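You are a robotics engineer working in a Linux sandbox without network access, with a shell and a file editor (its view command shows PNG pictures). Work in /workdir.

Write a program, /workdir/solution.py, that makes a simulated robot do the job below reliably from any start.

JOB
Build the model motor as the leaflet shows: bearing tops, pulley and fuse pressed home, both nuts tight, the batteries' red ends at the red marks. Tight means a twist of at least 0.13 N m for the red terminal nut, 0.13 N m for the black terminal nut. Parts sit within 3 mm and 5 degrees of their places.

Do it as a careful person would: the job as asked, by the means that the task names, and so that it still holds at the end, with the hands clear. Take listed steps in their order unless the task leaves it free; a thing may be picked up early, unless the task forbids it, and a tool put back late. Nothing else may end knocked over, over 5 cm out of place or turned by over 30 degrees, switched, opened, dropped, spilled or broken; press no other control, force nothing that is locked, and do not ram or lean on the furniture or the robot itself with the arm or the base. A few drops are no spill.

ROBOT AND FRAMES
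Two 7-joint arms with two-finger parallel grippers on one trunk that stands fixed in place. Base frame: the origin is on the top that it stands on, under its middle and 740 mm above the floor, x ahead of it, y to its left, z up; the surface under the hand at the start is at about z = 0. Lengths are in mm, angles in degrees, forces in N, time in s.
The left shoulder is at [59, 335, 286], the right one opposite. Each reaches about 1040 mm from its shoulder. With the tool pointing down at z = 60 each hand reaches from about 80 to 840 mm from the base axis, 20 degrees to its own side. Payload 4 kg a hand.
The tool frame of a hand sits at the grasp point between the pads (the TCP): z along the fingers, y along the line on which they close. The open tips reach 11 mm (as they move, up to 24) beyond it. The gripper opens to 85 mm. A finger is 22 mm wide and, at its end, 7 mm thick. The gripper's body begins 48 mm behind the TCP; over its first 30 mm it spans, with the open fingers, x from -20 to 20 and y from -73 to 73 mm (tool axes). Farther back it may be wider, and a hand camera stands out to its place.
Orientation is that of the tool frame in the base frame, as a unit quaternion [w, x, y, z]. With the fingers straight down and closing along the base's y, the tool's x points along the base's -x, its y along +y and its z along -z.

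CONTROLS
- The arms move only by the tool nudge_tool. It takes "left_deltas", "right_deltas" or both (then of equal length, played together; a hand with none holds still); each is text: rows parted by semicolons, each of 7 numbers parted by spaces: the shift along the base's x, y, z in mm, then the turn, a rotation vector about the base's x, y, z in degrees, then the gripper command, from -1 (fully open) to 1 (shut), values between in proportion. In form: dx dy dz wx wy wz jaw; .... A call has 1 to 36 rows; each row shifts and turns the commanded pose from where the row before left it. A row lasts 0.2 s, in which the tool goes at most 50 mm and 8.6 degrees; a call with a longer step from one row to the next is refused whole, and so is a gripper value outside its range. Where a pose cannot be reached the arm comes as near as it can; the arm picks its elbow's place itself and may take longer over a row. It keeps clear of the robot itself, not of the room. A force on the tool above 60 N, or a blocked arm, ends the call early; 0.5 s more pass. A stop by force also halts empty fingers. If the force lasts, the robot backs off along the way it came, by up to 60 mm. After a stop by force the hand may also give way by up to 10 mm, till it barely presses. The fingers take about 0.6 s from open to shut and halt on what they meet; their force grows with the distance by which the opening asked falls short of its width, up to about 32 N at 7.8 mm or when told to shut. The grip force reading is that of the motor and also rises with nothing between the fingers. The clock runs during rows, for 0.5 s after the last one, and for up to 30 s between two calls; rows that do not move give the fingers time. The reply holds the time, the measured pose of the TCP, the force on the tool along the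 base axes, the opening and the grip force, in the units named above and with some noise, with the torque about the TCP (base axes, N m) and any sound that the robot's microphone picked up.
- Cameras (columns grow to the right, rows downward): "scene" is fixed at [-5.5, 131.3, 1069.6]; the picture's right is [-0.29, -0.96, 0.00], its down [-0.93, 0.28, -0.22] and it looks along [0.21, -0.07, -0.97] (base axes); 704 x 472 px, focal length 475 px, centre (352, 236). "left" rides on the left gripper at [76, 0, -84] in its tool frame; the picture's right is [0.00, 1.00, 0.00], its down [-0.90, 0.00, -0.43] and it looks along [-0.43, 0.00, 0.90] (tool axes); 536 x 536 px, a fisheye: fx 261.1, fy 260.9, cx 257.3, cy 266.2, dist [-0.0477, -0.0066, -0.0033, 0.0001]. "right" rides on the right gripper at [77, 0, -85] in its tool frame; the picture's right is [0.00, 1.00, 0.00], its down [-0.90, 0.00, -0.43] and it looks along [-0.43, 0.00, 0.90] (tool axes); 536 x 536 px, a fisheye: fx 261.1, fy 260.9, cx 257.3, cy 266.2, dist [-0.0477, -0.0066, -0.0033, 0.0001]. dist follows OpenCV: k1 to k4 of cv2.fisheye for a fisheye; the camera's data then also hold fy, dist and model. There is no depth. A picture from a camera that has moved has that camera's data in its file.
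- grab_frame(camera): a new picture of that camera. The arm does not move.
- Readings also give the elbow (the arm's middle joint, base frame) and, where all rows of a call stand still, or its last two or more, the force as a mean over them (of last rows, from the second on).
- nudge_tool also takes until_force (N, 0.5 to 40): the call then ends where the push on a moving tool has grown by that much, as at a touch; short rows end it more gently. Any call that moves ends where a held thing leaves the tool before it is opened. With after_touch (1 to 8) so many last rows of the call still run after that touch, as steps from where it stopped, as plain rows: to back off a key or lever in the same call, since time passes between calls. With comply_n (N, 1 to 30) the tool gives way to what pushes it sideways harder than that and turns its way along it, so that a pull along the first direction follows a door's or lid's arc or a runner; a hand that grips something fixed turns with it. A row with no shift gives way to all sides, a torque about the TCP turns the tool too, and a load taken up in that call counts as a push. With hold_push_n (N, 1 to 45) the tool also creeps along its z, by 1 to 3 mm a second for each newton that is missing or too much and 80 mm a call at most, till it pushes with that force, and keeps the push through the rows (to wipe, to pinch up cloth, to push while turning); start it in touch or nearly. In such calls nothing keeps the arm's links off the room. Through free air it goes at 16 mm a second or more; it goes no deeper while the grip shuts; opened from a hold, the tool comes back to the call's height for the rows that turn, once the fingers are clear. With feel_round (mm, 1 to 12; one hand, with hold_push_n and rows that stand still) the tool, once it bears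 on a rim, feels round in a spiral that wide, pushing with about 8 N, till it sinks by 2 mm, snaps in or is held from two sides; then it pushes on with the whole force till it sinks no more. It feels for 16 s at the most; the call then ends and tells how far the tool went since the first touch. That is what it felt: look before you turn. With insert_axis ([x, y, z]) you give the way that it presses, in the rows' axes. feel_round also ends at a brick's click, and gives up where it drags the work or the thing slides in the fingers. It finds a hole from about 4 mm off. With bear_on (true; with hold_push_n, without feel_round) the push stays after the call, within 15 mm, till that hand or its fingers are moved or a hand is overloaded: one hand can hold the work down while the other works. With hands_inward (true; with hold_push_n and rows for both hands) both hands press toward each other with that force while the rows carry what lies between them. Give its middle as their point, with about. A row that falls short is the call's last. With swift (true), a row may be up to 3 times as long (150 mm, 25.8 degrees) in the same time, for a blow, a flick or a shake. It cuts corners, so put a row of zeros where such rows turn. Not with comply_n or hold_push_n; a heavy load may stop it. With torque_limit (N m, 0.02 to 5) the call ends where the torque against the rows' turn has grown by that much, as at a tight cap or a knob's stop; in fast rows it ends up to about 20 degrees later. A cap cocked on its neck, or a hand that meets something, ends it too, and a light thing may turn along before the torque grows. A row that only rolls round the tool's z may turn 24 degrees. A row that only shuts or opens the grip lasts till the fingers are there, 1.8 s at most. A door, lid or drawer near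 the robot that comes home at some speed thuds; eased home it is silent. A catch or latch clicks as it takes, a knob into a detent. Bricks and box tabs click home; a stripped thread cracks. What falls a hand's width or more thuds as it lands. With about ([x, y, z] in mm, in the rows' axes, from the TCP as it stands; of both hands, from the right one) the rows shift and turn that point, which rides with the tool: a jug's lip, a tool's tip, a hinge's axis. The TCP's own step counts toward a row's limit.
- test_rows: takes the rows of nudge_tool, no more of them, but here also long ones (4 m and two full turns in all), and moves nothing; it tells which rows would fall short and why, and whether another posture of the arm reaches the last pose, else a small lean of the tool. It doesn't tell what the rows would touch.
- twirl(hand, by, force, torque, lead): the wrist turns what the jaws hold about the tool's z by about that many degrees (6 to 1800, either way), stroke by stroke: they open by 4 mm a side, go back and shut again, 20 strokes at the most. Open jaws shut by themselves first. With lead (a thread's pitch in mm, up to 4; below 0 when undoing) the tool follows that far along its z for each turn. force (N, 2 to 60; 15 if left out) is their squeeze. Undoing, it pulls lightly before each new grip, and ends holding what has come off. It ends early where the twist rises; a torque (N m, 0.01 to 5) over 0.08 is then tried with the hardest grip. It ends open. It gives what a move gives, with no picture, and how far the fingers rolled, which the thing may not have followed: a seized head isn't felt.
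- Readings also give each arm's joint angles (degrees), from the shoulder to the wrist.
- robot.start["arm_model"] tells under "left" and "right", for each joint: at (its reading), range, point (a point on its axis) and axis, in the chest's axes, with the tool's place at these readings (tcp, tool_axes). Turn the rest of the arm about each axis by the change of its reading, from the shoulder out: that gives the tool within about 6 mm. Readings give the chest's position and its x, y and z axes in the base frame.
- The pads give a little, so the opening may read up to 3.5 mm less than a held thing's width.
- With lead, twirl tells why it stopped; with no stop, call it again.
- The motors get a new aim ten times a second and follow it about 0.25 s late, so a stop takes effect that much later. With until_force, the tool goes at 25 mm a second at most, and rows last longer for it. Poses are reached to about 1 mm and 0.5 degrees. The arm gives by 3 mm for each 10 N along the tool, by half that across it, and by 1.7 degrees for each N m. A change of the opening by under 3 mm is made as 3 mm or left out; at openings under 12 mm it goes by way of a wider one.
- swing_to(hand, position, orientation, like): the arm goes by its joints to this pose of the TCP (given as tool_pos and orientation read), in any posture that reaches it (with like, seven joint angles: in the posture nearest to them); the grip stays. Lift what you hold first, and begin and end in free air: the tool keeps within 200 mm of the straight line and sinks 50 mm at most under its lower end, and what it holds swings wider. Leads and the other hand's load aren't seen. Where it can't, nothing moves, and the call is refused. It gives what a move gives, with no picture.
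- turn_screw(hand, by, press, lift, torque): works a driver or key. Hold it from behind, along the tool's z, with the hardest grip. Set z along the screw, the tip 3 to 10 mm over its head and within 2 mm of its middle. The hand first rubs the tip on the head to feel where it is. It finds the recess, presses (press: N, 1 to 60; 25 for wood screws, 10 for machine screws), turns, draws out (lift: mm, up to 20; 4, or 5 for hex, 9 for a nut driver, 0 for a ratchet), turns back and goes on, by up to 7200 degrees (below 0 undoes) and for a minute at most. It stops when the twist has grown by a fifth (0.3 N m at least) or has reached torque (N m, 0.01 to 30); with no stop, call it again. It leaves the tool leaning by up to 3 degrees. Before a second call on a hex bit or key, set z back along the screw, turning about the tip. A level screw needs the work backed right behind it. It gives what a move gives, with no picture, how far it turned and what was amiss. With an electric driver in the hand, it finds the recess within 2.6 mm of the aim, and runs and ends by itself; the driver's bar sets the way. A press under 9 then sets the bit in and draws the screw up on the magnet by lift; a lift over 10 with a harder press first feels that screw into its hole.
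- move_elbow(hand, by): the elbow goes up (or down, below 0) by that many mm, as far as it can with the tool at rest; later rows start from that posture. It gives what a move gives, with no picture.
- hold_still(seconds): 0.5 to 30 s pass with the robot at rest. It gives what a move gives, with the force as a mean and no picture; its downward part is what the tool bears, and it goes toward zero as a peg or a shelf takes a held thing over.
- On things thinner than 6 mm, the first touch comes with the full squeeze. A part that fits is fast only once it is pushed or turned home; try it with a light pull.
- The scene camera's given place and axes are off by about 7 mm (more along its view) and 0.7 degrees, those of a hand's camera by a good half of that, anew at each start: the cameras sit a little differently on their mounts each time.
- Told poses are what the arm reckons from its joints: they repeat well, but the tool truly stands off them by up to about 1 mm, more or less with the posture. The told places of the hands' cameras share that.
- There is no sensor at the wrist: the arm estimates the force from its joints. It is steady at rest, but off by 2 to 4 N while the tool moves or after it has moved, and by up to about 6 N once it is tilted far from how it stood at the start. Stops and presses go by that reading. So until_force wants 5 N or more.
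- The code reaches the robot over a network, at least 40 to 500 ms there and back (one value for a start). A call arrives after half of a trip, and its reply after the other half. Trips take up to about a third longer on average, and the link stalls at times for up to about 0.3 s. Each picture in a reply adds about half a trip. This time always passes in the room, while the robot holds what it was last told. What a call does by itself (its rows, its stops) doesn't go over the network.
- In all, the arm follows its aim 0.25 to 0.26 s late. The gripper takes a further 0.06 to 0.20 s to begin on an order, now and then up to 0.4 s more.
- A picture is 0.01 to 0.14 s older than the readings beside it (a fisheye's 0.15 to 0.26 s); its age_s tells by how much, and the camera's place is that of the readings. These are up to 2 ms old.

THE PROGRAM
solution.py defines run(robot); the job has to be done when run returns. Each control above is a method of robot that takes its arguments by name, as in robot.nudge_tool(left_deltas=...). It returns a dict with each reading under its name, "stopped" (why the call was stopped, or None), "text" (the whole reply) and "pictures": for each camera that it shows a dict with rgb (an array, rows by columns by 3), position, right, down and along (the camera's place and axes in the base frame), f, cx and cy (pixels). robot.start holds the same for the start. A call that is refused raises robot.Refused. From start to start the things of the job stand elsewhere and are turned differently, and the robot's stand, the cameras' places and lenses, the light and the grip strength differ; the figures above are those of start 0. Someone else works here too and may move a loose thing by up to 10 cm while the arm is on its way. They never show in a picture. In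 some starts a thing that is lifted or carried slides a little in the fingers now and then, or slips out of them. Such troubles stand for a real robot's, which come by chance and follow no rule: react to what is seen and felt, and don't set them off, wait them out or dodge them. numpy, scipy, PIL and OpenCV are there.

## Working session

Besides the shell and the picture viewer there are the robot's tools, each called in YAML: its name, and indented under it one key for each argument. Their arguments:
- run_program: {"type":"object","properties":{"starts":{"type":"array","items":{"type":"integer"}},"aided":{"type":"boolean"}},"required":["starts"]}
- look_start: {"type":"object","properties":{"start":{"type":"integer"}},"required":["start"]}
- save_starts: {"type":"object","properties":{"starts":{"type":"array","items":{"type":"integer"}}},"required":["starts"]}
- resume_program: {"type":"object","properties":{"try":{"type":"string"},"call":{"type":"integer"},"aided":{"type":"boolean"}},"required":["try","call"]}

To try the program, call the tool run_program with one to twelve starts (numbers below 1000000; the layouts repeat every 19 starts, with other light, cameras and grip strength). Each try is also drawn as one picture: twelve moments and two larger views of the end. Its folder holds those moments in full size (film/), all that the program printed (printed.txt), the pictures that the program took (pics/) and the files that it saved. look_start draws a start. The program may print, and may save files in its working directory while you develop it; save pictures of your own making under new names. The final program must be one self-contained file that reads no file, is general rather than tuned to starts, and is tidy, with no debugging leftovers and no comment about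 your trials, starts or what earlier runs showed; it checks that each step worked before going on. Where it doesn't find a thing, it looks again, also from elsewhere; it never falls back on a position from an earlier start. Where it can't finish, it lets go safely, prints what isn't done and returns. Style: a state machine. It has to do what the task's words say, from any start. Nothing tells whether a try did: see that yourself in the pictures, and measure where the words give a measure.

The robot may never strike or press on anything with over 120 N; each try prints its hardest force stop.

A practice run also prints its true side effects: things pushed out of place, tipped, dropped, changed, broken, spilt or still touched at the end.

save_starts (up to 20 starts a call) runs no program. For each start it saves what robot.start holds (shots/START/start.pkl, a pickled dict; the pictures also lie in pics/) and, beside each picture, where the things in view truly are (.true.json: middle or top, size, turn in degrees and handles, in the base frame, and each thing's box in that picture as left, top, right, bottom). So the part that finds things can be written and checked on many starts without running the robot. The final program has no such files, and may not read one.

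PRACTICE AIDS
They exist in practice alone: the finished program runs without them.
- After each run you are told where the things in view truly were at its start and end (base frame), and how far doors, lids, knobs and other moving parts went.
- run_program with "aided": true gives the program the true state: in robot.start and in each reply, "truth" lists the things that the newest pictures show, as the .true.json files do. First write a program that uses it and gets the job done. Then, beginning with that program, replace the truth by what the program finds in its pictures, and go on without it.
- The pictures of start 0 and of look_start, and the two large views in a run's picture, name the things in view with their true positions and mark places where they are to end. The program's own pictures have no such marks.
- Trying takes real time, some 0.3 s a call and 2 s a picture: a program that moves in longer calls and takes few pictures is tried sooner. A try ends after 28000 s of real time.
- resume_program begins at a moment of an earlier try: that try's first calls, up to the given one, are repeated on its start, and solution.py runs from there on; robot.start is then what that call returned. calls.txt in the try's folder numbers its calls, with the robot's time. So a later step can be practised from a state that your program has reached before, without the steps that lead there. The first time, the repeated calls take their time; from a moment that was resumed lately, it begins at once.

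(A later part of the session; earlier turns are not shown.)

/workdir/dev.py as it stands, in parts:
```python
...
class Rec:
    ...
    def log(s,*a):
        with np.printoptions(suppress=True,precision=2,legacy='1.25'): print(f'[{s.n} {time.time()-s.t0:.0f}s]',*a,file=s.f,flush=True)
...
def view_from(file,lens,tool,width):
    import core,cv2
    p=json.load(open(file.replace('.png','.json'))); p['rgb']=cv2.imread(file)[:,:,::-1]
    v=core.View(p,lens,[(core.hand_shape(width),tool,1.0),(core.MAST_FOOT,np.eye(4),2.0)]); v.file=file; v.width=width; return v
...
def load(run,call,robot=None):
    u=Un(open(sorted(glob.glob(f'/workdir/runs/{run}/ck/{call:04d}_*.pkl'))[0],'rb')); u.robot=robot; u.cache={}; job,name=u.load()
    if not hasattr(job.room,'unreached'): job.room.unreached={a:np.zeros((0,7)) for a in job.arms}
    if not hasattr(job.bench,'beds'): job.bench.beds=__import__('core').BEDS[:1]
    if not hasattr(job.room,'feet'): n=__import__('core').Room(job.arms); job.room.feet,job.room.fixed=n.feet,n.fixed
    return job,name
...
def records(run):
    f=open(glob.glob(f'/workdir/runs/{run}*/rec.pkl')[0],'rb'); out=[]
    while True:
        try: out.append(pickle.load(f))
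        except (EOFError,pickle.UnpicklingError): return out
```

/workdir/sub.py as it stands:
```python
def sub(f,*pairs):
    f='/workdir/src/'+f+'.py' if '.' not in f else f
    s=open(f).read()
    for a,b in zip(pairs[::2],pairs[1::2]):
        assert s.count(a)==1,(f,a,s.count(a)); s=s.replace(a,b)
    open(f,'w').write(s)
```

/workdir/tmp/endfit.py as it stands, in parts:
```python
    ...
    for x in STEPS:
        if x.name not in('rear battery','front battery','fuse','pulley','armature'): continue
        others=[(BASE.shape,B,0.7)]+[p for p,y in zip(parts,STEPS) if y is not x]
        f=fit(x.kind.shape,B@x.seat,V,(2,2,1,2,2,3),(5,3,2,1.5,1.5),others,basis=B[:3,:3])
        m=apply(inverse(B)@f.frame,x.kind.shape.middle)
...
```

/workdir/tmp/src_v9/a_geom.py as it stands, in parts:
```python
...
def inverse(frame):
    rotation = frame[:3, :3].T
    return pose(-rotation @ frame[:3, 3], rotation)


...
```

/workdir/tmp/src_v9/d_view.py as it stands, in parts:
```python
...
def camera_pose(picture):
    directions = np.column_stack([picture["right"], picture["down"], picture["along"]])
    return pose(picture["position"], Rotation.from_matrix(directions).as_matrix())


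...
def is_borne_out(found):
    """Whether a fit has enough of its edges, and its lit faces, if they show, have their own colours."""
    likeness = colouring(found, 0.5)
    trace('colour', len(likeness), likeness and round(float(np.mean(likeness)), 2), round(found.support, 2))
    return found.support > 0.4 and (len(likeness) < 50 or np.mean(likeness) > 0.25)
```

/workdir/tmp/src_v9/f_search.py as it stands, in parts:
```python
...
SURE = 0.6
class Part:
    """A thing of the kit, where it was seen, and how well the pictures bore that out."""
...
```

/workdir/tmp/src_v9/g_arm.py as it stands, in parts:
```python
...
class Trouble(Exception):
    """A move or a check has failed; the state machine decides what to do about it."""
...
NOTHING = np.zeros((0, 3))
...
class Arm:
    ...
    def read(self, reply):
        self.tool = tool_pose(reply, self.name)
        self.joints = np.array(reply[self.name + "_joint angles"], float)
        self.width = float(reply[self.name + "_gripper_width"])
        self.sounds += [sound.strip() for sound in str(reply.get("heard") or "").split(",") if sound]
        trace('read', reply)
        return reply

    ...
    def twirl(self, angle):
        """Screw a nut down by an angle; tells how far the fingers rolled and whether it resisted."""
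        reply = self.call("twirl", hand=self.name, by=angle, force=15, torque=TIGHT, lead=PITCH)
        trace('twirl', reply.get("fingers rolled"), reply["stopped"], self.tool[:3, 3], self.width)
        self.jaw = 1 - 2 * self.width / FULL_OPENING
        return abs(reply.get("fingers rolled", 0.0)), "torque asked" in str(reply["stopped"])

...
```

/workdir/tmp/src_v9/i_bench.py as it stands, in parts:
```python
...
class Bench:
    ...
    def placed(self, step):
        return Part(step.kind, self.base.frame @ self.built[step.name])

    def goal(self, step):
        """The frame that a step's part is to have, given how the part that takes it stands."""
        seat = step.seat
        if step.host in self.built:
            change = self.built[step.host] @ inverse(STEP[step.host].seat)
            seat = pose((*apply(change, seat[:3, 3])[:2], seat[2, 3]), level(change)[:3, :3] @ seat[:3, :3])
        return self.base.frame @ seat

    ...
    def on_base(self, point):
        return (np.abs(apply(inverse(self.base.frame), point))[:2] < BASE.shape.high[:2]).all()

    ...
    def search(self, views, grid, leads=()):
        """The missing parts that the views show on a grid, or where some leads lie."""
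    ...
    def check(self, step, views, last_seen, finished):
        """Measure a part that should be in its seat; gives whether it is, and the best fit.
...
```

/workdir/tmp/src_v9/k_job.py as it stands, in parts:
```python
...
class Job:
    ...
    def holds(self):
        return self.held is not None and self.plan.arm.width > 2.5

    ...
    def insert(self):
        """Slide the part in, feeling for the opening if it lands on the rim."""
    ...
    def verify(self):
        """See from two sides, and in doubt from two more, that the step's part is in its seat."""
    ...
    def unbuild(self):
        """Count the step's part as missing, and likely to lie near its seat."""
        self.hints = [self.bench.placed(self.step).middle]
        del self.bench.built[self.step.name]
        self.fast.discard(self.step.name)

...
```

```bash
cd /workdir && cat src/g_arm.py | sed -n 1,195p; sed -n '/^def is_borne_out/,/^$/p;/^def colouring/,/^$/p' src/*.py
```

```text
# ---------------------------------------------------------------------------
# The hands and arms
# ---------------------------------------------------------------------------

class Trouble(Exception):
    """A move or a check has failed; the state machine decides what to do about it."""


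class Refusal(Trouble):
    """The robot would not make a move, and nothing has moved."""


class Overreach(Trouble):
    """The arm could not follow a move to its end."""


FULL_OPENING = 85.0
PAD_LENGTH, PAD_HALF_WIDTH = 37.5, 11.0
TOUCH, FEEL, PRESS = 6.0, 8.0, 28.0
TIGHT, PITCH = 0.19, 1.0
NOTHING = np.zeros((0, 3))

# The foot of the scene camera's mast, with the plate that juts out over it.
MAST_FOOT = Shape([Cylinder(2, (0, 45), 53, "dark"), Box((-35, 35), (-28, 28), (45, 88), "dark"),
                   Box((-40, 74), (-25, 25), (88, 105), "dark")], 5)

# Spheres (x, y, z, radius) that hold a hand and its wrist, in the tool frame.
HAND_SPHERES = np.array(
    [(0, s * y, z, r) for s in BOTH for y, z, r in ((18, 8, 22), (38, -30, 28), (48, -70, 28))]
    + [(0, 0, -80, 42), (-44, 0, -105, 28), (82, 0, -100, 32), (58, 20, -160, 36), (58, -20, -160, 36)]
    + [(0, 0, z, 48) for z in (-130, -175, -220, -265, -310)], float)


def fingertip(width):
    """How far the fingertips reach beyond the TCP at a given opening."""
    return np.sqrt(55 ** 2 - ((width - 13) / 2) ** 2) - 30.9


@lru_cache(None)
def hand_boxes(width):
    """Low and high corners of the boxes that hold the half of a hand on the tool's +y side."""
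    tip, y = fingertip(width), width / 2
    return np.array([
        [(-11, y, tip - PAD_LENGTH), (11, y + 7.5, tip)],
        [(-11, y, tip - 40), (11, y + 13, tip - 7)],
        [(-14, y, tip - 55), (14, y + 20, tip - 38)],
        [(-14.5, y, tip - 60), (14.5, y + 32, tip - 44)],
        [(-20, y, -50), (20, y / 2 + 51, tip - 56)],
        [(-21, 0, -97), (21, 75, -48)],
        [(-42, 0, -190), (42, 44, -94)],
        [(-61, 0, -130), (-30, 23, -78)],
        [(40, 0, -132), (108, 25, -73)],
        [(35, 0, -192), (92, 48, -122)]])


@lru_cache(None)
def hand_shape(width):
    """The part of a hand that its own camera sees."""
    return Shape([Box((a[0], b[0]), (s * a[1], s * b[1]), (a[2], b[2]), "hand")
                  for a, b in hand_boxes(width)[:6] for s in BOTH])


@lru_cache(None)
def hand_corners(width):
    half = np.vstack([corners(*box) for box in hand_boxes(width)])
    return np.vstack([half, half * (1, -1, 1)])


def hand_clearance(tool, width, points):
    """The least distance between the hand and any of the points."""
    local = apply(inverse(tool), points)
    local[:, 1] = np.abs(local[:, 1])
    least = np.inf
    for low, high in hand_boxes(width):
        out = np.maximum(low - local, local - high)
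        least = min(least, np.maximum(np.maximum(out[:, 0], out[:, 1]), out[:, 2]).min(initial=np.inf))
    return least


def finger_ends(width, back=0.0):
    """Points across both fingers, a distance back from their tips."""
    return np.array([(x, side * (width / 2 + y), fingertip(width) - back)
                     for x in (-9, 0, 9) for y in (1, 6) for side in BOTH])


def overlap(tool, width, points):
    """How far the pads reach over the faces of a part of that width, given by points on it."""
    x, y, z = apply(inverse(tool), points).T
    return fingertip(width) - z[(np.abs(x) < PAD_HALF_WIDTH) & (np.abs(y) > width / 2 - 1.5)].min(initial=np.inf)


def tool_pose(reply, name):
    w, *vector = reply[name + "_orientation"]
    return pose(reply[name + "_tool_pos"], Rotation.from_quat([*vector, w]).as_matrix())


class Arm:
    """One arm with its hand and camera: its latest readings and its plain moves."""

    def __init__(self, robot, name, sounds):
        start = robot.start
        chest = pose(start["chest position"], Rotation.from_matrix(np.array(start["chest axes"]).T).as_matrix())
        self.robot, self.name, self.lens, self.sounds = robot, name, Lens(), sounds
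        self.kinematics = Kinematics(start["arm_model"][name], chest)
        self.side = np.sign(self.kinematics.shoulder[1])
        self.mount = inverse(tool_pose(start, name)) @ camera_pose(start["pictures"][name])
        self.jaw = -1.0
        self.load, self.calibrated = NOTHING, False
        self.read(start)

    def read(self, reply):
        self.tool = tool_pose(reply, self.name)
        self.joints = np.array(reply[self.name + "_joint angles"], float)
        self.width = float(reply[self.name + "_gripper_width"])
        self.sounds += [sound.strip() for sound in str(reply.get("heard") or "").split(",") if sound]
        trace('read', reply)
        return reply

    def call(self, control, **arguments):
        try:
            return self.read(getattr(self.robot, control)(**arguments))
        except self.robot.Refused as refusal:
            raise Refusal(f"{control} was refused: {refusal}") from None

    def spheres(self, joints):
        """Centres, for each row of joint angles, and radii of spheres that hold the arm and hand."""
        tools, points, _ = self.kinematics.forward(joints)
        hand = HAND_SPHERES[:, :3] @ tools[:, :3, :3].transpose(0, 2, 1) + tools[:, None, :3, 3]
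        links = [points[:, a, None] + np.linspace(0.25, 1, 5)[:, None] * (points[:, b] - points[:, a])[:, None]
                 for a, b in ((5, 3), (3, 1))]
        return np.concatenate([hand, *links], 1), np.r_[HAND_SPHERES[:, 3], np.full(10, 55.0)]

    def lowest(self, tool):
        """Height of the lowest point of the hand and its load."""
        return apply(tool, np.vstack([hand_corners(30), self.load]))[:, 2].min()

    def nudge(self, steps, **options):
        """Play rows of six numbers each, with the grip as it is."""
        rows = "; ".join(" ".join(f"{v:.3f}" for v in (*step, self.jaw)) for step in steps)
        return self.call("nudge_tool", **{self.name + "_deltas": rows}, **options)

    def steps_to(self, goal, pace, start=None):
        start = self.tool if start is None else start
        distance, angle = gap(start, goal)
        count = int(min(max(distance / pace + 0.8, angle / 7 + 1), 34))
        return [np.r_[goal[:3, 3] - start[:3, 3], rotvec(goal[:3, :3] @ start[:3, :3].T)] / count] * count

    def slide(self, goal, pace=24.0):
        """Go straight to a pose through free air."""
        reply = self.nudge(self.steps_to(goal, pace))
        if not reply["stopped"] and 1.5 < gap(self.tool, goal)[0] < 35:
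            reply = self.nudge(self.steps_to(goal, pace))
        self.check_arrival(reply, goal)

    def check_arrival(self, reply, goal):
        distance, angle = gap(self.tool, goal)
        if reply["stopped"]:
            raise Trouble(f"the {self.name} arm was {reply['stopped']}")
        if distance > 6 or angle > 4:
            raise Overreach(f"the {self.name} arm fell {distance:.0f} mm short")

    def probe(self, goal, pace=1.2, force=TOUCH):
        """Go slowly toward a pose; tells whether something was touched on the way."""
        return self.nudge(self.steps_to(goal, pace), until_force=force)["stopped"] is not None

    def push(self, way, force, rows, **options):
        """Bear on something that the hand already touches, for the time of some rows."""
        self.nudge([np.zeros(6)] * rows, hold_push_n=force, insert_axis=way.tolist(), **options)

    def swing(self, goal, joints):
        x, y, z, w = Rotation.from_matrix(goal[:3, :3]).as_quat()
        reply = self.call("swing_to", hand=self.name, position=goal[:3, 3].tolist(),
                          orientation=[float(v) for v in (w, x, y, z)], like=joints.tolist())
        self.check_arrival(reply, goal)

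    def open_to(self, width):
        jaw = float(np.clip(1 - 2 * width / FULL_OPENING, -1, 1))
        if jaw != self.jaw:
            self.jaw = jaw
            self.nudge([np.zeros(6)])

    def twirl(self, angle):
        """Screw a nut down by an angle; tells how far the fingers rolled and whether it resisted."""
        reply = self.call("twirl", hand=self.name, by=angle, force=15, torque=TIGHT, lead=PITCH)
        trace('twirl', reply.get("fingers rolled"), reply["stopped"], self.tool[:3, 3], self.width)
        self.jaw = 1 - 2 * self.width / FULL_OPENING
        return abs(reply.get("fingers rolled", 0.0)), "torque asked" in str(reply["stopped"])

    def look(self):
        self.call("hold_still", seconds=0.5)
        picture = self.robot.grab_frame(camera=self.name)["pictures"][self.name]
        self.tool = camera_pose(picture) @ inverse(self.mount)
        return View(picture, self.lens, [(hand_shape(round(self.width)), self.tool, 1.0), (MAST_FOOT, pose(), 2.0)])
def colouring(found, upward=-1.0):
    """How much each visible point of a fitted shape has its own colour, on faces turned at least so far upward."""
    likeness = []
    for contour in found.contours:
        lit = contour.skin_normal @ found.frame[2, :3] > upward
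        pixels = contour.view.project(apply(found.frame, contour.skin))
        for name in set(contour.skin_colour[lit]) & set(COLOURS):
            likeness += list(sample(contour.view.likeness(name), pixels[lit & (contour.skin_colour == name)]))
    return likeness

def is_borne_out(found):
    """Whether a fit has enough of its edges, and its lit faces, if they show, have their own colours."""
    likeness = colouring(found, 0.5)
    trace('colour', len(likeness), likeness and round(float(np.mean(likeness)), 2), round(found.support, 2))
    return found.support > 0.4 and (len(likeness) < 50 or np.mean(likeness) > 0.25)
```

View /workdir/tmp/a.png

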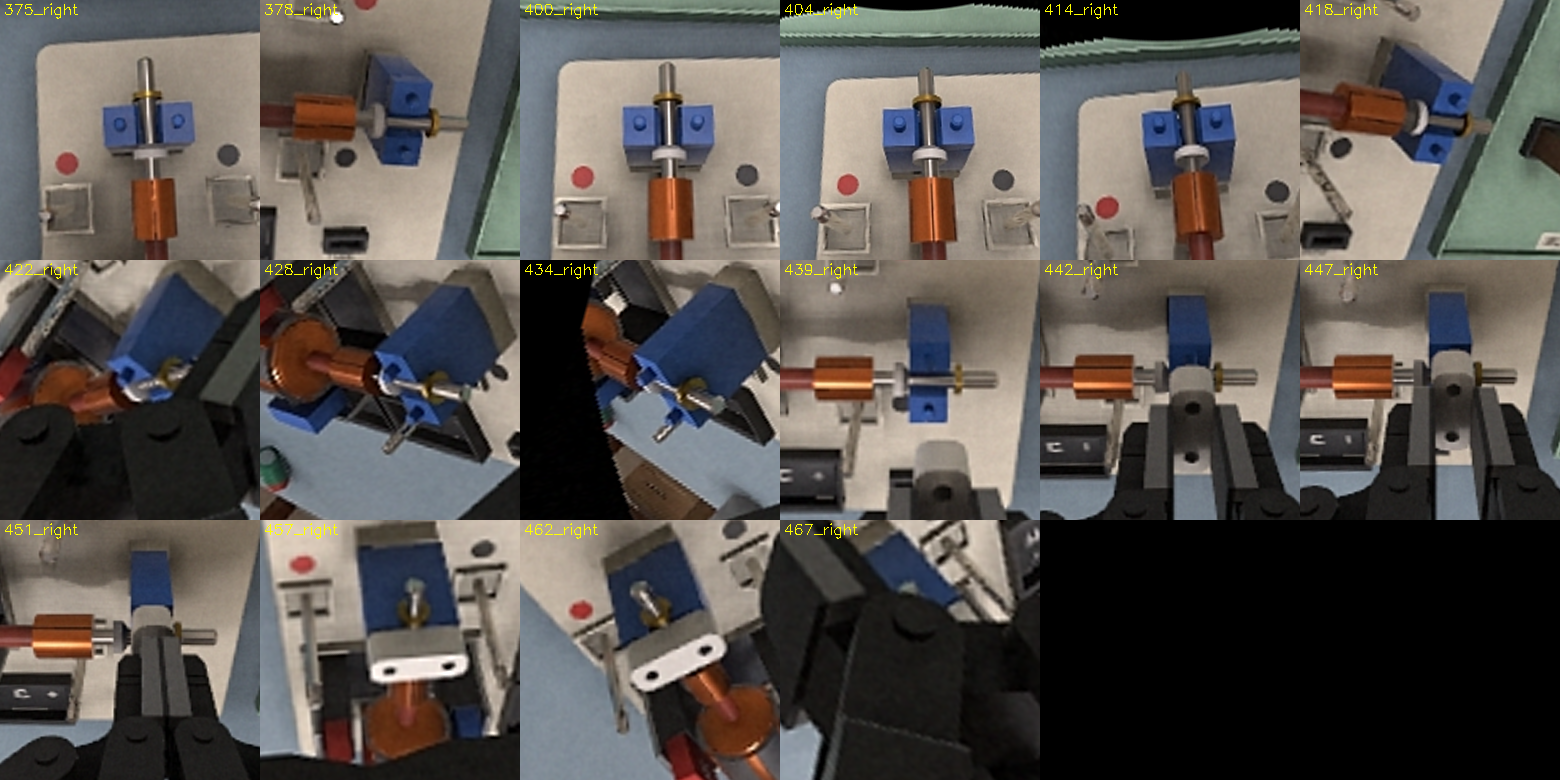

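```bash
cd /workdir && awk '$1>365 && $1<412' runs/059_start203/calls.txt | tr '\n' ';'; sed -n 80,120p dev.py; grep -l "70.0\], turned" tmp/*.txt; grep -o "[a-z]* terminal nut middle \[[^]]*70.0\]" tmp/*.txt
```

```text
366 678.5 s nudge_tool;367 679.9 s nudge_tool;368 681.0 s nudge_tool;369 682.4 s nudge_tool;370 683.5 s swing_to;371 684.6 s hold_still;372 684.6 s grab_frame;373 690.7 s swing_to;374 691.8 s hold_still;375 691.9 s grab_frame;376 695.8 s swing_to;377 696.7 s nudge_tool;378 697.8 s hold_still;379 697.9 s grab_frame;380 700.2 s nudge_tool;381 701.3 s nudge_tool;382 703.2 s swing_to;383 704.4 s nudge_tool;384 705.4 s hold_still;385 705.5 s grab_frame;386 706.9 s nudge_tool;387 707.6 s nudge_tool;388 710.2 s nudge_tool;389 711.4 s nudge_tool;390 712.5 s hold_still;391 712.6 s grab_frame;392 714.0 s nudge_tool;393 715.4 s nudge_tool;394 717.4 s swing_to;395 718.5 s hold_still;396 718.6 s grab_frame;397 720.0 s nudge_tool;398 721.1 s hold_still;399 721.2 s grab_frame;400 722.5 s nudge_tool;401 723.2 s nudge_tool;402 725.0 s nudge_tool;403 726.1 s hold_still;404 726.2 s grab_frame;405 733.0 s nudge_tool;406 734.1 s hold_still;407 734.2 s grab_frame;408 735.2 s nudge_tool;409 736.6 s nudge_tool;410 741.1 s swing_to;411 741.9 s nudge_tool;    try:
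        if resume:
            job,name=load(*resume,r)
            for arm in job.arms: arm.read(robot.start) if arm.name+'_tool_pos' in robot.start else None
            st=state(job,r) if state else getattr(job,name)
        else: job=core.Job(r); st=job.survey
        job.run(st)
    except StopIteration: r.log('stopped by hook')
    except Exception: r.log(traceback.format_exc()); print('EXCEPTION')
def records(run):
    f=open(glob.glob(f'/workdir/runs/{run}*/rec.pkl')[0],'rb'); out=[]
    while True:
        try: out.append(pickle.load(f))
        except (EOFError,pickle.UnpicklingError): return out
tmp/e059.txt
tmp/e059.txt:black terminal nut middle [302.0, 13.0, 70.0]
```

```bash
cd /workdir && for d in runs/059_start*; do echo "$d: $(awk '{ if ($4=="twirl") printf "%.0f ", $2-p; else if (l=="twirl") printf "| "; p=$2; l=$4 }' $d/calls.txt)"; done; grep -h "twirl" runs/058_start19[0-3]/log.txt | cut -c1-200 | head -30
```

```text
runs/059_start197: 22 | 63 63 16 11 | 22 | 63 73 11 | 
runs/059_start198: 22 | 61 78 12 | 22 | 60 70 23 11 | 
runs/059_start199: 23 | 59 72 23 12 | 31 | 72 64 34 11 | 
runs/059_start200: 32 | 72 75 11 | 32 | 72 75 13 11 | 
runs/059_start201: 32 | 60 78 13 11 | 31 | 60 78 12 | 
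runs/059_start202: 22 | 62 76 13 12 | 31 | 62 75 11 | 
runs/059_start203: 
runs/059_start204: 22 | 61 77 11 | 31 | 60 76 12 | 
runs/059_start206: 23 | 63 71 12 11 | 22 | 63 66 11 | 
runs/059_start207: 22 | 62 76 13 11 | 22 | 62 76 11 | 
runs/059_start208: 22 | 62 73 12 | 22 | 64 65 12 | 
runs/059_start209: 23 | 60 66 13 12 | 32 | 61 68 12 | 
[753 1188s] twirl 360.0 None [332.3  76.8  94. ] 28.5
[770 1236s] twirl 870.0 None [332.6  77.5  89.2] 28.5
[771 1292s] twirl 836.0 the twist at the wrist rose to the torque asked for [332.   76.7  87.6] 28.1
[772 1299s] twirl 1.0 the twist at the wrist rose to the torque asked for [332.4  77.1  87.3] 29.3
[887 1537s] twirl 360.0 None [303.9  11.4  95.4] 29.3
[904 1603s] twirl 970.0 None [303.1  10.7  87.9] 28.5
[905 1652s] twirl 634.0 None [303.   10.5  86.6] 28.1
[906 1662s] twirl 70.0 the twist at the wrist rose to the torque asked for [303.3  10.5  86.3] 28.9
[907 1669s] twirl 0.0 the twist at the wrist rose to the torque asked for [303.3  10.4  86.3] 28.9
[622 1018s] twirl 360.0 None [221.8  -5.6  92.2] 28.3
[640 1089s] twirl 1030.0 None [221.6  -6.1  87.4] 28.8
[641 1132s] twirl 430.0 the twist at the wrist rose to the torque asked for [220.9  -5.7  86.8] 28.8
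[642 1146s] twirl 25.0 the twist at the wrist rose to the torque asked for [220.9  -5.6  86.9] 28.8
[643 1172s] twirl 120.0 the twist at the wrist rose to the torque asked for [219.7  -4.7  86.6] 28.8
[644 1194s] twirl 92.0 the twist at the wrist rose to the torque asked for [216.6  -1.4  86.1] 28.3
[645 1203s] twirl 2.0 the twist at the wrist rose to the torque asked for [215.7  -0.9  86.1] 28.3
[681 1248s] twirl 360.0 None [237.   70.1  97.9] 28.3
[698 1310s] twirl 1030.0 None [238.1  71.3  89.1] 29.5
[699 1362s] twirl 680.0 the twist at the wrist rose to the torque asked for [238.3  71.7  87.8] 28.8
[700 1373s] twirl 59.0 the twist at the wrist rose to the torque asked for [237.7  71.4  87.2] 29.3
[701 1382s] twirl 0.0 the twist at the wrist rose to the torque asked for [237.7  71.8  86.8] 28.3
[678 1011s] twirl 360.0 None [255.7 111.2  94.1] 28.3
[695 1077s] twirl 930.0 None [255.3 111.5  89.5] 29.5
[696 1143s] twirl 810.0 the twist at the wrist rose to the torque asked for [255.5 111.5  88.6] 28.1
[697 1155s] twirl 22.0 the twist at the wrist rose to the torque asked for [255.6 111.5  88.4] 29.5
[698 1164s] twirl 1.0 the twist at the wrist rose to the torque asked for [255.4 111.6  88.3] 28.3
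[774 1263s] twirl 360.0 None [238.5  41.3  93.8] 28.8
[792 1329s] twirl 900.0 None [238.8  41.4  91.3] 28.3
[793 1388s] twirl 810.0 the twist at the wrist rose to the torque asked for [239.2  41.4  89. ] 28.1
[794 1399s] twirl 22.0 the twist at the wrist rose to the torque asked for [238.9  41.3  88.9] 29.5
```

```bash
cd /workdir && cat > tmp/nutz.py <<'EOF'
import sys,glob,os; sys.path.insert(0,'/workdir')
import dev,numpy as np
n=0
for d in sorted(glob.glob('/workdir/runs/0[0-4]*/rec.pkl'),reverse=True):
    run=d.split('/')[-2]
    if not os.path.exists(d.replace('rec.pkl','printed.txt')) or 'is built' not in open(d.replace('rec.pkl','printed.txt')).read(): continue
    R=dev.records(run)
    tr=[r[2]['truth'] for r in R[-25:] if isinstance(r[2],dict) and r[2].get('truth')]
    if not tr: continue
    print(run,[(t['name'][:5],t.get('centre'),t.get('size')) for t in tr[-1] if 'nut' in t['name']]); n+=1
    if n>8: break
EOF
timeout 100 ./py tmp/nutz.py
```

```text
049_start167 [('red t', [339.0, 0.0, 69.0], [18.0, 19.0, 14.0]), ('black', [267.0, 7.0, 69.0], [18.0, 19.0, 14.0])]
049_start154 [('red t', [256.0, 111.0, 69.0], [18.0, 19.0, 14.0]), ('black', [240.0, 41.0, 69.0], [18.0, 19.0, 14.0])]
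049_start153 [('red t', [225.0, -12.0, 69.0], [18.0, 19.0, 14.0]), ('black', [241.0, 58.0, 69.0], [18.0, 19.0, 14.0])]
049_start140 [('red t', [241.0, -149.0, 69.0], [18.0, 19.0, 14.0]), ('black', [251.0, -78.0, 69.0], [18.0, 19.0, 14.0])]
049_start139 [('red t', [277.0, 34.0, 69.0], [18.0, 19.0, 14.0]), ('black', [242.0, -28.0, 69.0], [18.0, 19.0, 14.0])]
049_start138 [('red t', [250.0, -7.0, 69.0], [18.0, 19.0, 14.0]), ('black', [250.0, 65.0, 69.0], [18.0, 19.0, 14.0])]
049_start137 [('red t', [189.0, -75.0, 69.0], [18.0, 19.0, 14.0]), ('black', [183.0, -3.0, 69.0], [18.0, 19.0, 14.0])]
046_start133 [('red t', [330.0, 76.0, 69.0], [18.0, 19.0, 14.0]), ('black', [301.0, 10.0, 69.0], [18.0, 19.0, 14.0])]
046_start132 [('red t', [208.0, 4.0, 69.0], [18.0, 19.0, 14.0]), ('black', [239.0, 69.0, 69.0], [18.0, 19.0, 14.0])]
```

```bash
cd /workdir && sed -e "s/if x.name not in('rear battery','front battery','fuse','pulley','armature')/if x.name not in('red nut','black nut','red side brush holder','black side brush holder')/" -e "s/(2,2,1,2,2,3)/(2,2,2,1,1,1)/" tmp/endfit.py > tmp/endfit2.py && ./py tmp/endfit2.py tmp/e059.txt 059; ./py tmp/ps.py 059_start209 302,13,64 50 925 1200 6
```

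```text
197: red sid [31.6 52.1 38.8] 0.53; black s [31.8 -0.7 39. ] 0.57; red nut [31.9 61.5 69.5] 0.66; black n [ 31.8 -10.1  69.3] 0.55;
198: red sid [32.2 52.5 38.6] 0.74; black s [32.1 -0.7 38.7] 0.66; red nut [32.1 62.1 68.8] 0.79; black n [31.9 -9.9 68.9] 0.65;
199: red sid [31.8 52.3 38.7] 0.70; black s [32.1 -0.3 38.9] 0.65; red nut [31.8 61.8 69.1] 0.83; black n [ 31.9 -10.2  69. ] 0.67;
200: red sid [32.3 52.7 38.8] 0.67; black s [32.  -0.7 38.6] 0.73; red nut [31.9 61.7 69.3] 0.85; black n [ 31.9 -10.2  68.9] 0.72;
201: red sid [33.8 52.6 36.6] 0.19; black s [33.2  2.5 34.9] 0.42; red nut [32. 66. 69.] 0.33; black n [32.  -6.1 68.8] 0.29;
202: red sid [32.  52.6 38.7] 0.73; black s [31.8 -0.8 38.8] 0.69; red nut [32.1 61.9 68.8] 0.80; black n [ 32.  -10.1  68.8] 0.67;
204: red sid [31.7 52.6 38.5] 0.74; black s [31.8 -0.3 38.4] 0.66; red nut [32.  61.9 68.8] 0.78; black n [ 31.8 -10.1  68.9] 0.65;
206: red sid [32.1 52.  38.6] 0.73; black s [32.2 -0.2 38.7] 0.70; red nut [31.9 61.8 69.2] 0.79; black n [ 31.9 -10.1  68.8] 0.66;
207: red sid [32.3 53.1 38.4] 0.69; black s [32.1 -0.6 38.4] 0.64; red nut [32.1 62.  69. ] 0.83; black n [ 31.9 -10.1  68.9] 0.58;
208: red sid [32.3 52.4 38.4] 0.78; black s [31.7 -0.6 38.3] 0.71; red nut [32.  61.9 69. ] 0.81; black n [ 32.  -10.1  68.8] 0.70;
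209: red sid [31.5 52.5 38.4] 0.74; black s [32.2 -0.6 38.8] 0.66; red nut [31.9 62.1 69. ] 0.78; black n [31.9 -9.9 69.4] 0.64;
30
```

View /workdir/tmp/a.png

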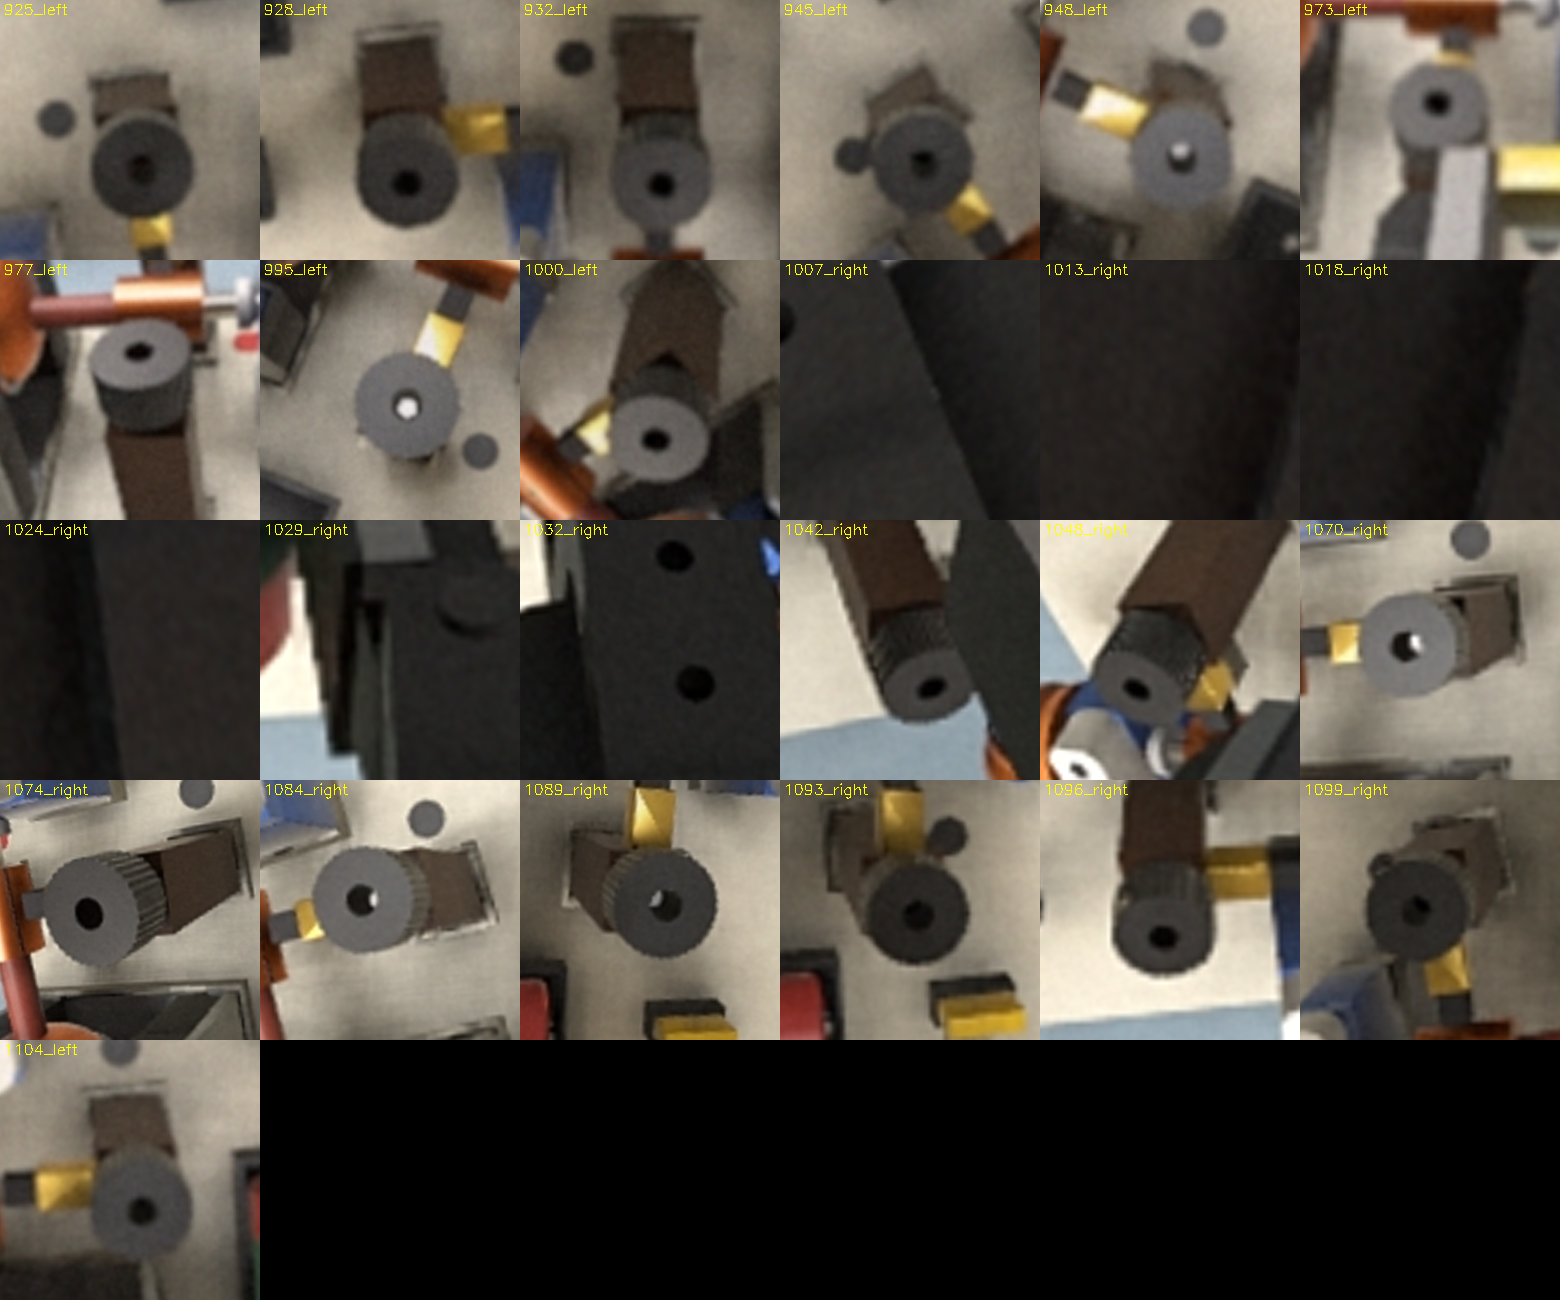

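```bash
cd /workdir && python - <<'EOF'
from sub import sub
sub('k_job','''    def verify(self):
        """See from two sides, and in doubt from two more, that the step's part is in its seat."""
        bench, step = self.bench, self.step
''','''    def verify(self):
        """Go on only if the step's part is seen in its seat."""
        if not self.is_seated():
            raise Trouble("the part is not in its seat")
        return self.choose

    def fell_into_seat(self):
        """Whether the step's part, which has gone missing, has come to lie in its own seat."""
        self.bench.built[self.step.name], self.last_seen = self.step.seat, self.bench.goal(self.step)
        try:
            return self.is_seated()
        except Trouble:
            self.unbuild()
            raise

    def is_seated(self):
        """See from two sides, and in doubt from two more, whether the step's part is in its seat."""
        bench, step = self.bench, self.step
''')
sub('k_job','''            if seated:
                return self.choose
        self.unbuild()
        if is_borne_out(found):
            bench.loose.append(Part(step.kind, found.frame, SURE))
        raise Trouble("the part is not in its seat")
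''','''            if seated:
                return True
        self.unbuild()
        if is_borne_out(found):
            bench.loose.append(Part(step.kind, found.frame, SURE))
        return False
''')
sub('k_job','''        self.hints = [self.bench.placed(self.step).middle]
        del self''','''        self.hints = self.hints[:3] + [self.bench.placed(self.step).middle]
        del self''')
sub('k_job','''        if not parts:
            self.failures''','''        if not parts:
            if self.fell_into_seat():
                return self.choose
            self.failures''')
sub('k_job','''        if self.held is not None and not self.holds():
            self.plan.arm.load, self.held = NOTHING, None
''','''        slipped = self.held is not None and not self.holds()
        over_base = slipped and self.bench.on_base(self.plan.arm.tool[:3, 3])
        if slipped:
            self.plan.arm.load, self.held = NOTHING, None
''')
sub('k_job','''        if self.held is None:
            return self.take_stock
        return self.set_down
''','''        if self.held is not None:
            return self.set_down
        return self.choose if over_base and self.fell_into_seat() else self.take_stock
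''')
EOF
cat > tmp/emptyseat.py <<'EOF'
"""false positives of check() on empty seats: views of one step's verify, used for later steps"""
import sys,glob,os,re; sys.path.insert(0,'/workdir')
import dev,core,numpy as np
from multiprocessing import Pool
def one(run):
    out=[]; L=open(f'/workdir/runs/{run}/log.txt').read()
    starts={}; 
    lines=re.findall(r'^\[(\d+) \d+s\] (.*)',L,re.M)
    last=None
    for i,(n,t) in enumerate(lines):
        if t.startswith('== verify'): last=int(n)
        if t.startswith('== choose') and last is not None:
            job,_=dev.load(run,int(n)); b=job.bench; a=last; last=None
            views=[]
            for f in sorted(glob.glob(f'/workdir/runs/{run}/v/*.png')):
                k=int(f[-8:-4])
                if a<k<=int(n):
                    import json; p=json.load(open(f[:-3]+'json')); e=np.array(p['position'])
                    views.append((f,p))
            R=[r for r in REC[run] if r[0]=='grab_frame' and a<r[3]<=int(n)]
            V=[]
            for (f,p),r in zip(views,R):
                arm=next(x for x in job.arms if x.name==r[1]['camera'])
                V.append(dev.view_from(f,arm.lens,core.camera_pose(p)@core.inverse(arm.mount),85))
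            if not V: continue
            todo=[s for s in core.STEPS if s.name not in b.built][:1]
            for s in todo:
                b.built[s.name]=s.seat
                ok,best=b.check(s,V[:2],b.goal(s),s.finish is None)
                out.append((s.name,ok,core.is_borne_out(best),round(best.support,2),run))
                del b.built[s.name]
    return out
runs=[os.path.basename(d) for d in sorted(glob.glob('/workdir/runs/058_start*'))]
REC={r:[x for x in dev.records(r) if len(x)>3] for r in runs}
core.trace=lambda *a:None
with Pool(6) as p: res=sum(p.map(one,runs),[])
for s in core.STEPS:
    x=[r for r in res if r[0]==s.name]
    print(s.name,len(x),'seated',[r[4][9:] for r in x if r[1]],'borne',[r[4][9:] for r in x if r[2]],sorted(r[3] for r in x)[-4:])
EOF
nproc; time OMP_NUM_THREADS=1 timeout 280 ./py tmp/emptyseat.py
cat > solution.py <<'EOF'
def run(robot):
    s=robot.start
    hand=min(('left','right'),key=lambda h:s[h+'_tool_pos'][2])
    print(hand,s['text'])
    for torque in (0.19,0.19,0.25):
        r=robot.twirl(hand=hand,by=360,force=15,torque=torque,lead=1.0)
        print(torque,r.get('fingers rolled'),r['stopped'],r[hand+'_tool_pos'])
EOF
```

```text
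2
yoke 0 seated [] borne [] []
red magnet 12 seated [] borne [] [0.43, 0.44, 0.47, 0.49]
blue magnet 12 seated [] borne [] [0.5, 0.51, 0.53, 0.58]
rear post 12 seated [] borne [] [0.29, 0.3, 0.3, 0.33]
front post 12 seated [] borne [] [0.22, 0.23, 0.31, 0.32]
armature 12 seated [] borne [] [0.21, 0.23, 0.24, 0.25]
rear bearing top 12 seated [] borne [] [0.37, 0.38, 0.39, 0.39]
front bearing top 12 seated [] borne [] [0.29, 0.29, 0.29, 0.32]
pulley 12 seated [] borne [] [0.15, 0.16, 0.18, 0.19]
red side brush holder 24 seated [] borne [] [0.36, 0.36, 0.38, 0.38]
black side brush holder 12 seated [] borne [] [0.27, 0.29, 0.3, 0.33]
red nut 12 seated [] borne [] [0.26, 0.26, 0.29, 0.35]
black nut 24 seated [] borne [] [0.33, 0.33, 0.34, 0.37]
fuse 24 seated [] borne [] [0.64, 0.65, 0.68, 0.68]
rear battery 18 seated ['188', '189', '191', '193', '205'] borne ['188', '189', '191', '192', '193', '205'] [0.72, 0.73, 0.78, 0.82]
front battery 16 seated ['195'] borne ['185', '187', '194', '195'] [0.61, 0.65, 0.67, 0.74]
real	0m23.914s
user	0m43.912s
sys	0m1.632s
```

resume_program:
  try: "059_start209"
  call: 876

```text
start 209: the program ran to its end; ended at 2218 s after 3 calls; force stops 0; side effects: none; picture: runs/060_start209/film.png
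truly, at the start (base frame, mm): motor base middle [277.0, 32.0, 34.0], turned -24.0 degrees; steel yoke middle [440.0, 236.0, 28.0], turned 170.0 degrees; red magnet middle [365.0, 331.0, 20.0], turned -158.0 degrees; blue magnet middle [319.0, 303.0, 20.0], turned -94.0 degrees; bearing post middle [404.0, 378.0, 31.0], turned 50.0 degrees; bearing post middle [384.0, -174.0, 31.0], turned 109.0 degrees; wound armature middle [443.0, -232.0, 29.0], turned -98.0 degrees; brush holder middle [283.0, -160.0, 29.0], turned -90.0 degrees; brush holder middle [388.0, -380.0, 9.0], turned -9.0 degrees; fat green battery middle [127.0, 194.0, 13.0], turned -99.0 degrees; fat green battery middle [264.0, 236.0, 18.0], turned -92.0 degrees; bearing top middle [359.0, 275.0, 11.0], turned 49.0 degrees; bearing top middle [372.0, -219.0, 11.0], turned -152.0 degrees; orange pulley middle [375.0, -285.0, 12.0], turned -90.0 degrees; red terminal nut middle [313.0, -364.0, 9.0], turned 10.0 degrees; black terminal nut middle [186.0, -280.0, 9.0], turned -27.0 degrees
truly, at the end (base frame, mm): motor base middle [276.0, 35.0, 34.0], turned -23.0 degrees; steel yoke middle [264.0, 68.0, 37.0], turned -23.0 degrees; red magnet middle [275.0, 93.0, 58.0], turned 157.0 degrees; blue magnet middle [253.0, 42.0, 58.0], turned -23.0 degrees; bearing post middle [343.0, 34.0, 41.0], turned -23.0 degrees; bearing post middle [229.0, 83.0, 41.0], turned 157.0 degrees; wound armature middle [292.0, 56.0, 58.0], turned -65.0 degrees; brush holder middle [325.0, 71.0, 38.0], turned -24.0 degrees; brush holder middle [305.0, 22.0, 38.0], turned 154.0 degrees; fat green battery middle [127.0, 194.0, 13.0], turned -99.0 degrees; fat green battery middle [264.0, 236.0, 18.0], turned -92.0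 degrees; bearing top middle [343.0, 34.0, 68.0], turned 157.0 degrees; bearing top middle [229.0, 83.0, 68.0], turned -22.0 degrees; orange pulley middle [359.0, 28.0, 58.0], turned -113.0 degrees; red terminal nut middle [329.0, 79.0, 69.0], turned -120.0 degrees; black terminal nut middle [301.0, 13.0, 69.0], turned -169.0 degrees
left time_s: 2155.8
left_tool_pos: [302.4, 12.9, 86.4]
left_orientation: [0.01, -0.082, 0.997, 0.001]
left_wrist_force: [-2.0, 0.3, -0.5]
left_mean force: [-1.63, 0.07, -0.48]
left_ft_torque: [0.01, -0.3, 0.1]
left_gripper_width: 28.5
left_grasp_force: 0.1
left_joint angles: [23.8, 38.2, -43.0, 112.6, 38.9, 44.1, 80.7]
left_elbow: [298.0, 232.9, 619.0]
right_tool_pos: [325.2, -469.8, 330.0]
right_orientation: [-0.001, 1.0, 0.0, 0.002]
right_wrist_force: [-0.1, 1.0, -1.0]
right_mean force: [-0.08, 0.98, -1.01]
right_ft_torque: [-0.24, -0.13, -0.06]
right_gripper_width: 28.9
right_grasp_force: 0.1
right_joint angles: [-19.6, -1.4, 8.4, 103.7, 0.0, 77.5, 28.0]
right_elbow: [49.0, -332.1, 706.1]
chest position: [-0.1, -0.1, 286.1]
chest axes: [[1.0, 0.0, 0.0], [0.0, 1.0, 0.0], [0.0, 0.0, 1.0]]
fingers rolled: 18.0
strokes: 2
stopped: the twist at the wrist rose to the torque asked for
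0.19 12.0 the twist at the wrist rose to the torque asked for [302.3, 12.6, 86.4]
0.19 12.0 the twist at the wrist rose to the torque asked for [302.9, 13.7, 86.0]
0.25 199.0 the twist at the wrist rose to the torque asked for [301.5, 12.3, 86.3]
```

```bash
cd /workdir && python - <<'EOF'
import glob,re,collections
last=[]
for f in sorted(glob.glob('runs/0[45]*/log.txt')):
    seq=[]
    for l in open(f):
        m=re.search(r'\] twirl (-?[\d.]+) (\w+)',l)
        if m: seq.append((float(m[1]),m[2]!='None'))
        m=re.search(r'\] check (red|black) nut .*\] \[(.*)\]',l)
        if m and len(seq)>1:
            last.append((abs(seq[-1][0]),sum(abs(s[0]) for s in seq),[int(s[0]) for s in seq if s[1]],m[2].split()[-1],f[5:-8],m[1])); seq=[]
print(len(last),sorted(int(x[0]) for x in last))
for x in sorted(last,key=lambda x:-x[0])[:22]: print(x)
print(sorted(float(x[3]) for x in last))
print('multi'); 
for x in last:
    if len(x[2])>3: print(x)
EOF
cat > solution.py <<'EOF'
def run(robot):
    s=robot.start
    hand=min(('left','right'),key=lambda h:s[h+'_tool_pos'][2])
    for torque in (0.25,0.25,0.25,0.3,0.3,0.35,0.35,0.42,0.5,0.6):
        r=robot.twirl(hand=hand,by=360,force=15,torque=torque,lead=1.0)
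        print(torque,r.get('fingers rolled'),r.get('strokes'),str(r['stopped'])[-22:],r[hand+'_tool_pos'],r[hand+'_ft_torque'],r.get('heard'))
        if r.get('heard'): break
EOF
```

```text
103 [0, 0, 0, 0, 0, 0, 0, 0, 0, 0, 0, 0, 1, 1, 1, 1, 1, 1, 1, 1, 1, 1, 1, 1, 1, 1, 1, 1, 1, 1, 1, 1, 1, 1, 1, 1, 1, 1, 1, 1, 1, 1, 1, 1, 1, 1, 1, 1, 1, 1, 1, 1, 2, 2, 2, 2, 2, 2, 2, 2, 2, 2, 2, 2, 2, 2, 2, 2, 2, 2, 2, 2, 2, 2, 2, 2, 2, 2, 2, 2, 2, 2, 2, 2, 2, 2, 2, 2, 2, 2, 7, 8, 11, 11, 11, 11, 13, 16, 17, 17, 18, 18, 18]
(18.0, 2069.0, [18], '-0.', '052_start143', 'black')
(18.0, 1861.0, [434, 59, 18], '0.', '055_start172', 'red')
(18.0, 1861.0, [400, 48, 55, 18], '-0.', '058_start189', 'red')
(17.0, 2019.0, [23, 129, 17], '0.', '056_start170', 'red')
(17.0, 2069.0, [17], '-0.', '058_start205', 'red')
(16.0, 2116.0, [161, 27, 16], '-0.', '052_start144', 'red')
(13.0, 1887.0, [13], '0.', '052_start141', 'black')
(11.0, 2081.0, [11], '0.', '052_start186', 'black')
(11.0, 1985.0, [577, 37, 77, 122, 11], '-0.1', '056_start165', 'black')
(11.0, 2091.0, [11], '-0.1', '056_start174', 'red')
(11.0, 2114.0, [31, 28, 11], '-0.', '058_start196', 'red')
(8.0, 2043.0, [35, 8], '-0.', '056_start169', 'red')
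(7.0, 2083.0, [686, 7], '-0.1', '052_start142', 'red')
(2.0, 2088.0, [816, 2], '-0.1', '046_start130', 'red')
(2.0, 2083.0, [811, 2], '-0.', '046_start131', 'black')
(2.0, 2068.0, [836, 2], '0.', '046_start133', 'red')
(2.0, 1952.0, [702, 68, 2], '-0.', '046_start136', 'red')
(2.0, 2089.0, [785, 22, 2], '0.', '049_start137', 'red')
(2.0, 2118.0, [72, 2], '-0.1', '049_start138', 'red')
(2.0, 2082.0, [690, 2], '0.', '049_start138', 'black')
(2.0, 2121.0, [706, 23, 2], '-0.1', '049_start140', 'black')
(2.0, 2095.0, [680, 23, 2], '-0.1', '049_start153', 'red')
[-0.5, -0.1, -0.1, -0.1, -0.1, -0.1, -0.1, -0.1, -0.1, -0.1, -0.1, -0.1, -0.1, -0.1, -0.1, -0.1, -0.1, -0.1, -0.1, -0.1, -0.1, -0.1, -0.1, 0.0, -0.0, -0.0, -0.0, -0.0, 0.0, -0.0, -0.0, -0.0, 0.0, 0.0, 0.0, 0.0, 0.0, -0.0, -0.0, -0.0, -0.0, 0.0, 0.0, -0.0, -0.0, -0.0, -0.0, 0.0, -0.0, 0.0, -0.0, -0.0, 0.0, -0.0, -0.0, -0.0, -0.0, 0.0, -0.0, -0.0, -0.0, -0.0, 0.0, 0.0, 0.0, -0.0, -0.0, -0.0, -0.0, 0.0, -0.0, -0.0, -0.0, -0.0, -0.0, -0.0, -0.0, -0.0, 0.0, 0.0, 0.0, -0.0, -0.0, 0.0, 0.0, -0.0, -0.0, -0.0, -0.0, 0.0, -0.0, -0.0, 0.0, -0.0, 0.0, -0.0, -0.0, -0.0, -0.0, 0.1, 0.1, 0.1, 0.5]
multi
(1.0, 2124.0, [810, 31, 22, 1], '-0.', '049_start154', 'black')
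(1.0, 2133.0, [810, 31, 21, 1], '-0.', '055_start150', 'black')
(2.0, 1974.0, [380, 200, 32, 2], '-0.1', '055_start157', 'red')
(2.0, 1804.0, [243, 92, 77, 2], '0.', '055_start172', 'black')
(1.0, 2138.0, [785, 40, 22, 1], '-0.1', '055_start173', 'red')
(11.0, 1985.0, [577, 37, 77, 122, 11], '-0.1', '056_start165', 'black')
(0.0, 1994.0, [75, 29, 104, 0], '-0.', '056_start169', 'black')
(18.0, 1861.0, [400, 48, 55, 18], '-0.', '058_start189', 'red')
(2.0, 2059.0, [430, 25, 120, 92, 2], '-0.1', '058_start191', 'red')
(1.0, 2036.0, [253, 103, 289, 1], '-0.', '058_start195', 'red')
```

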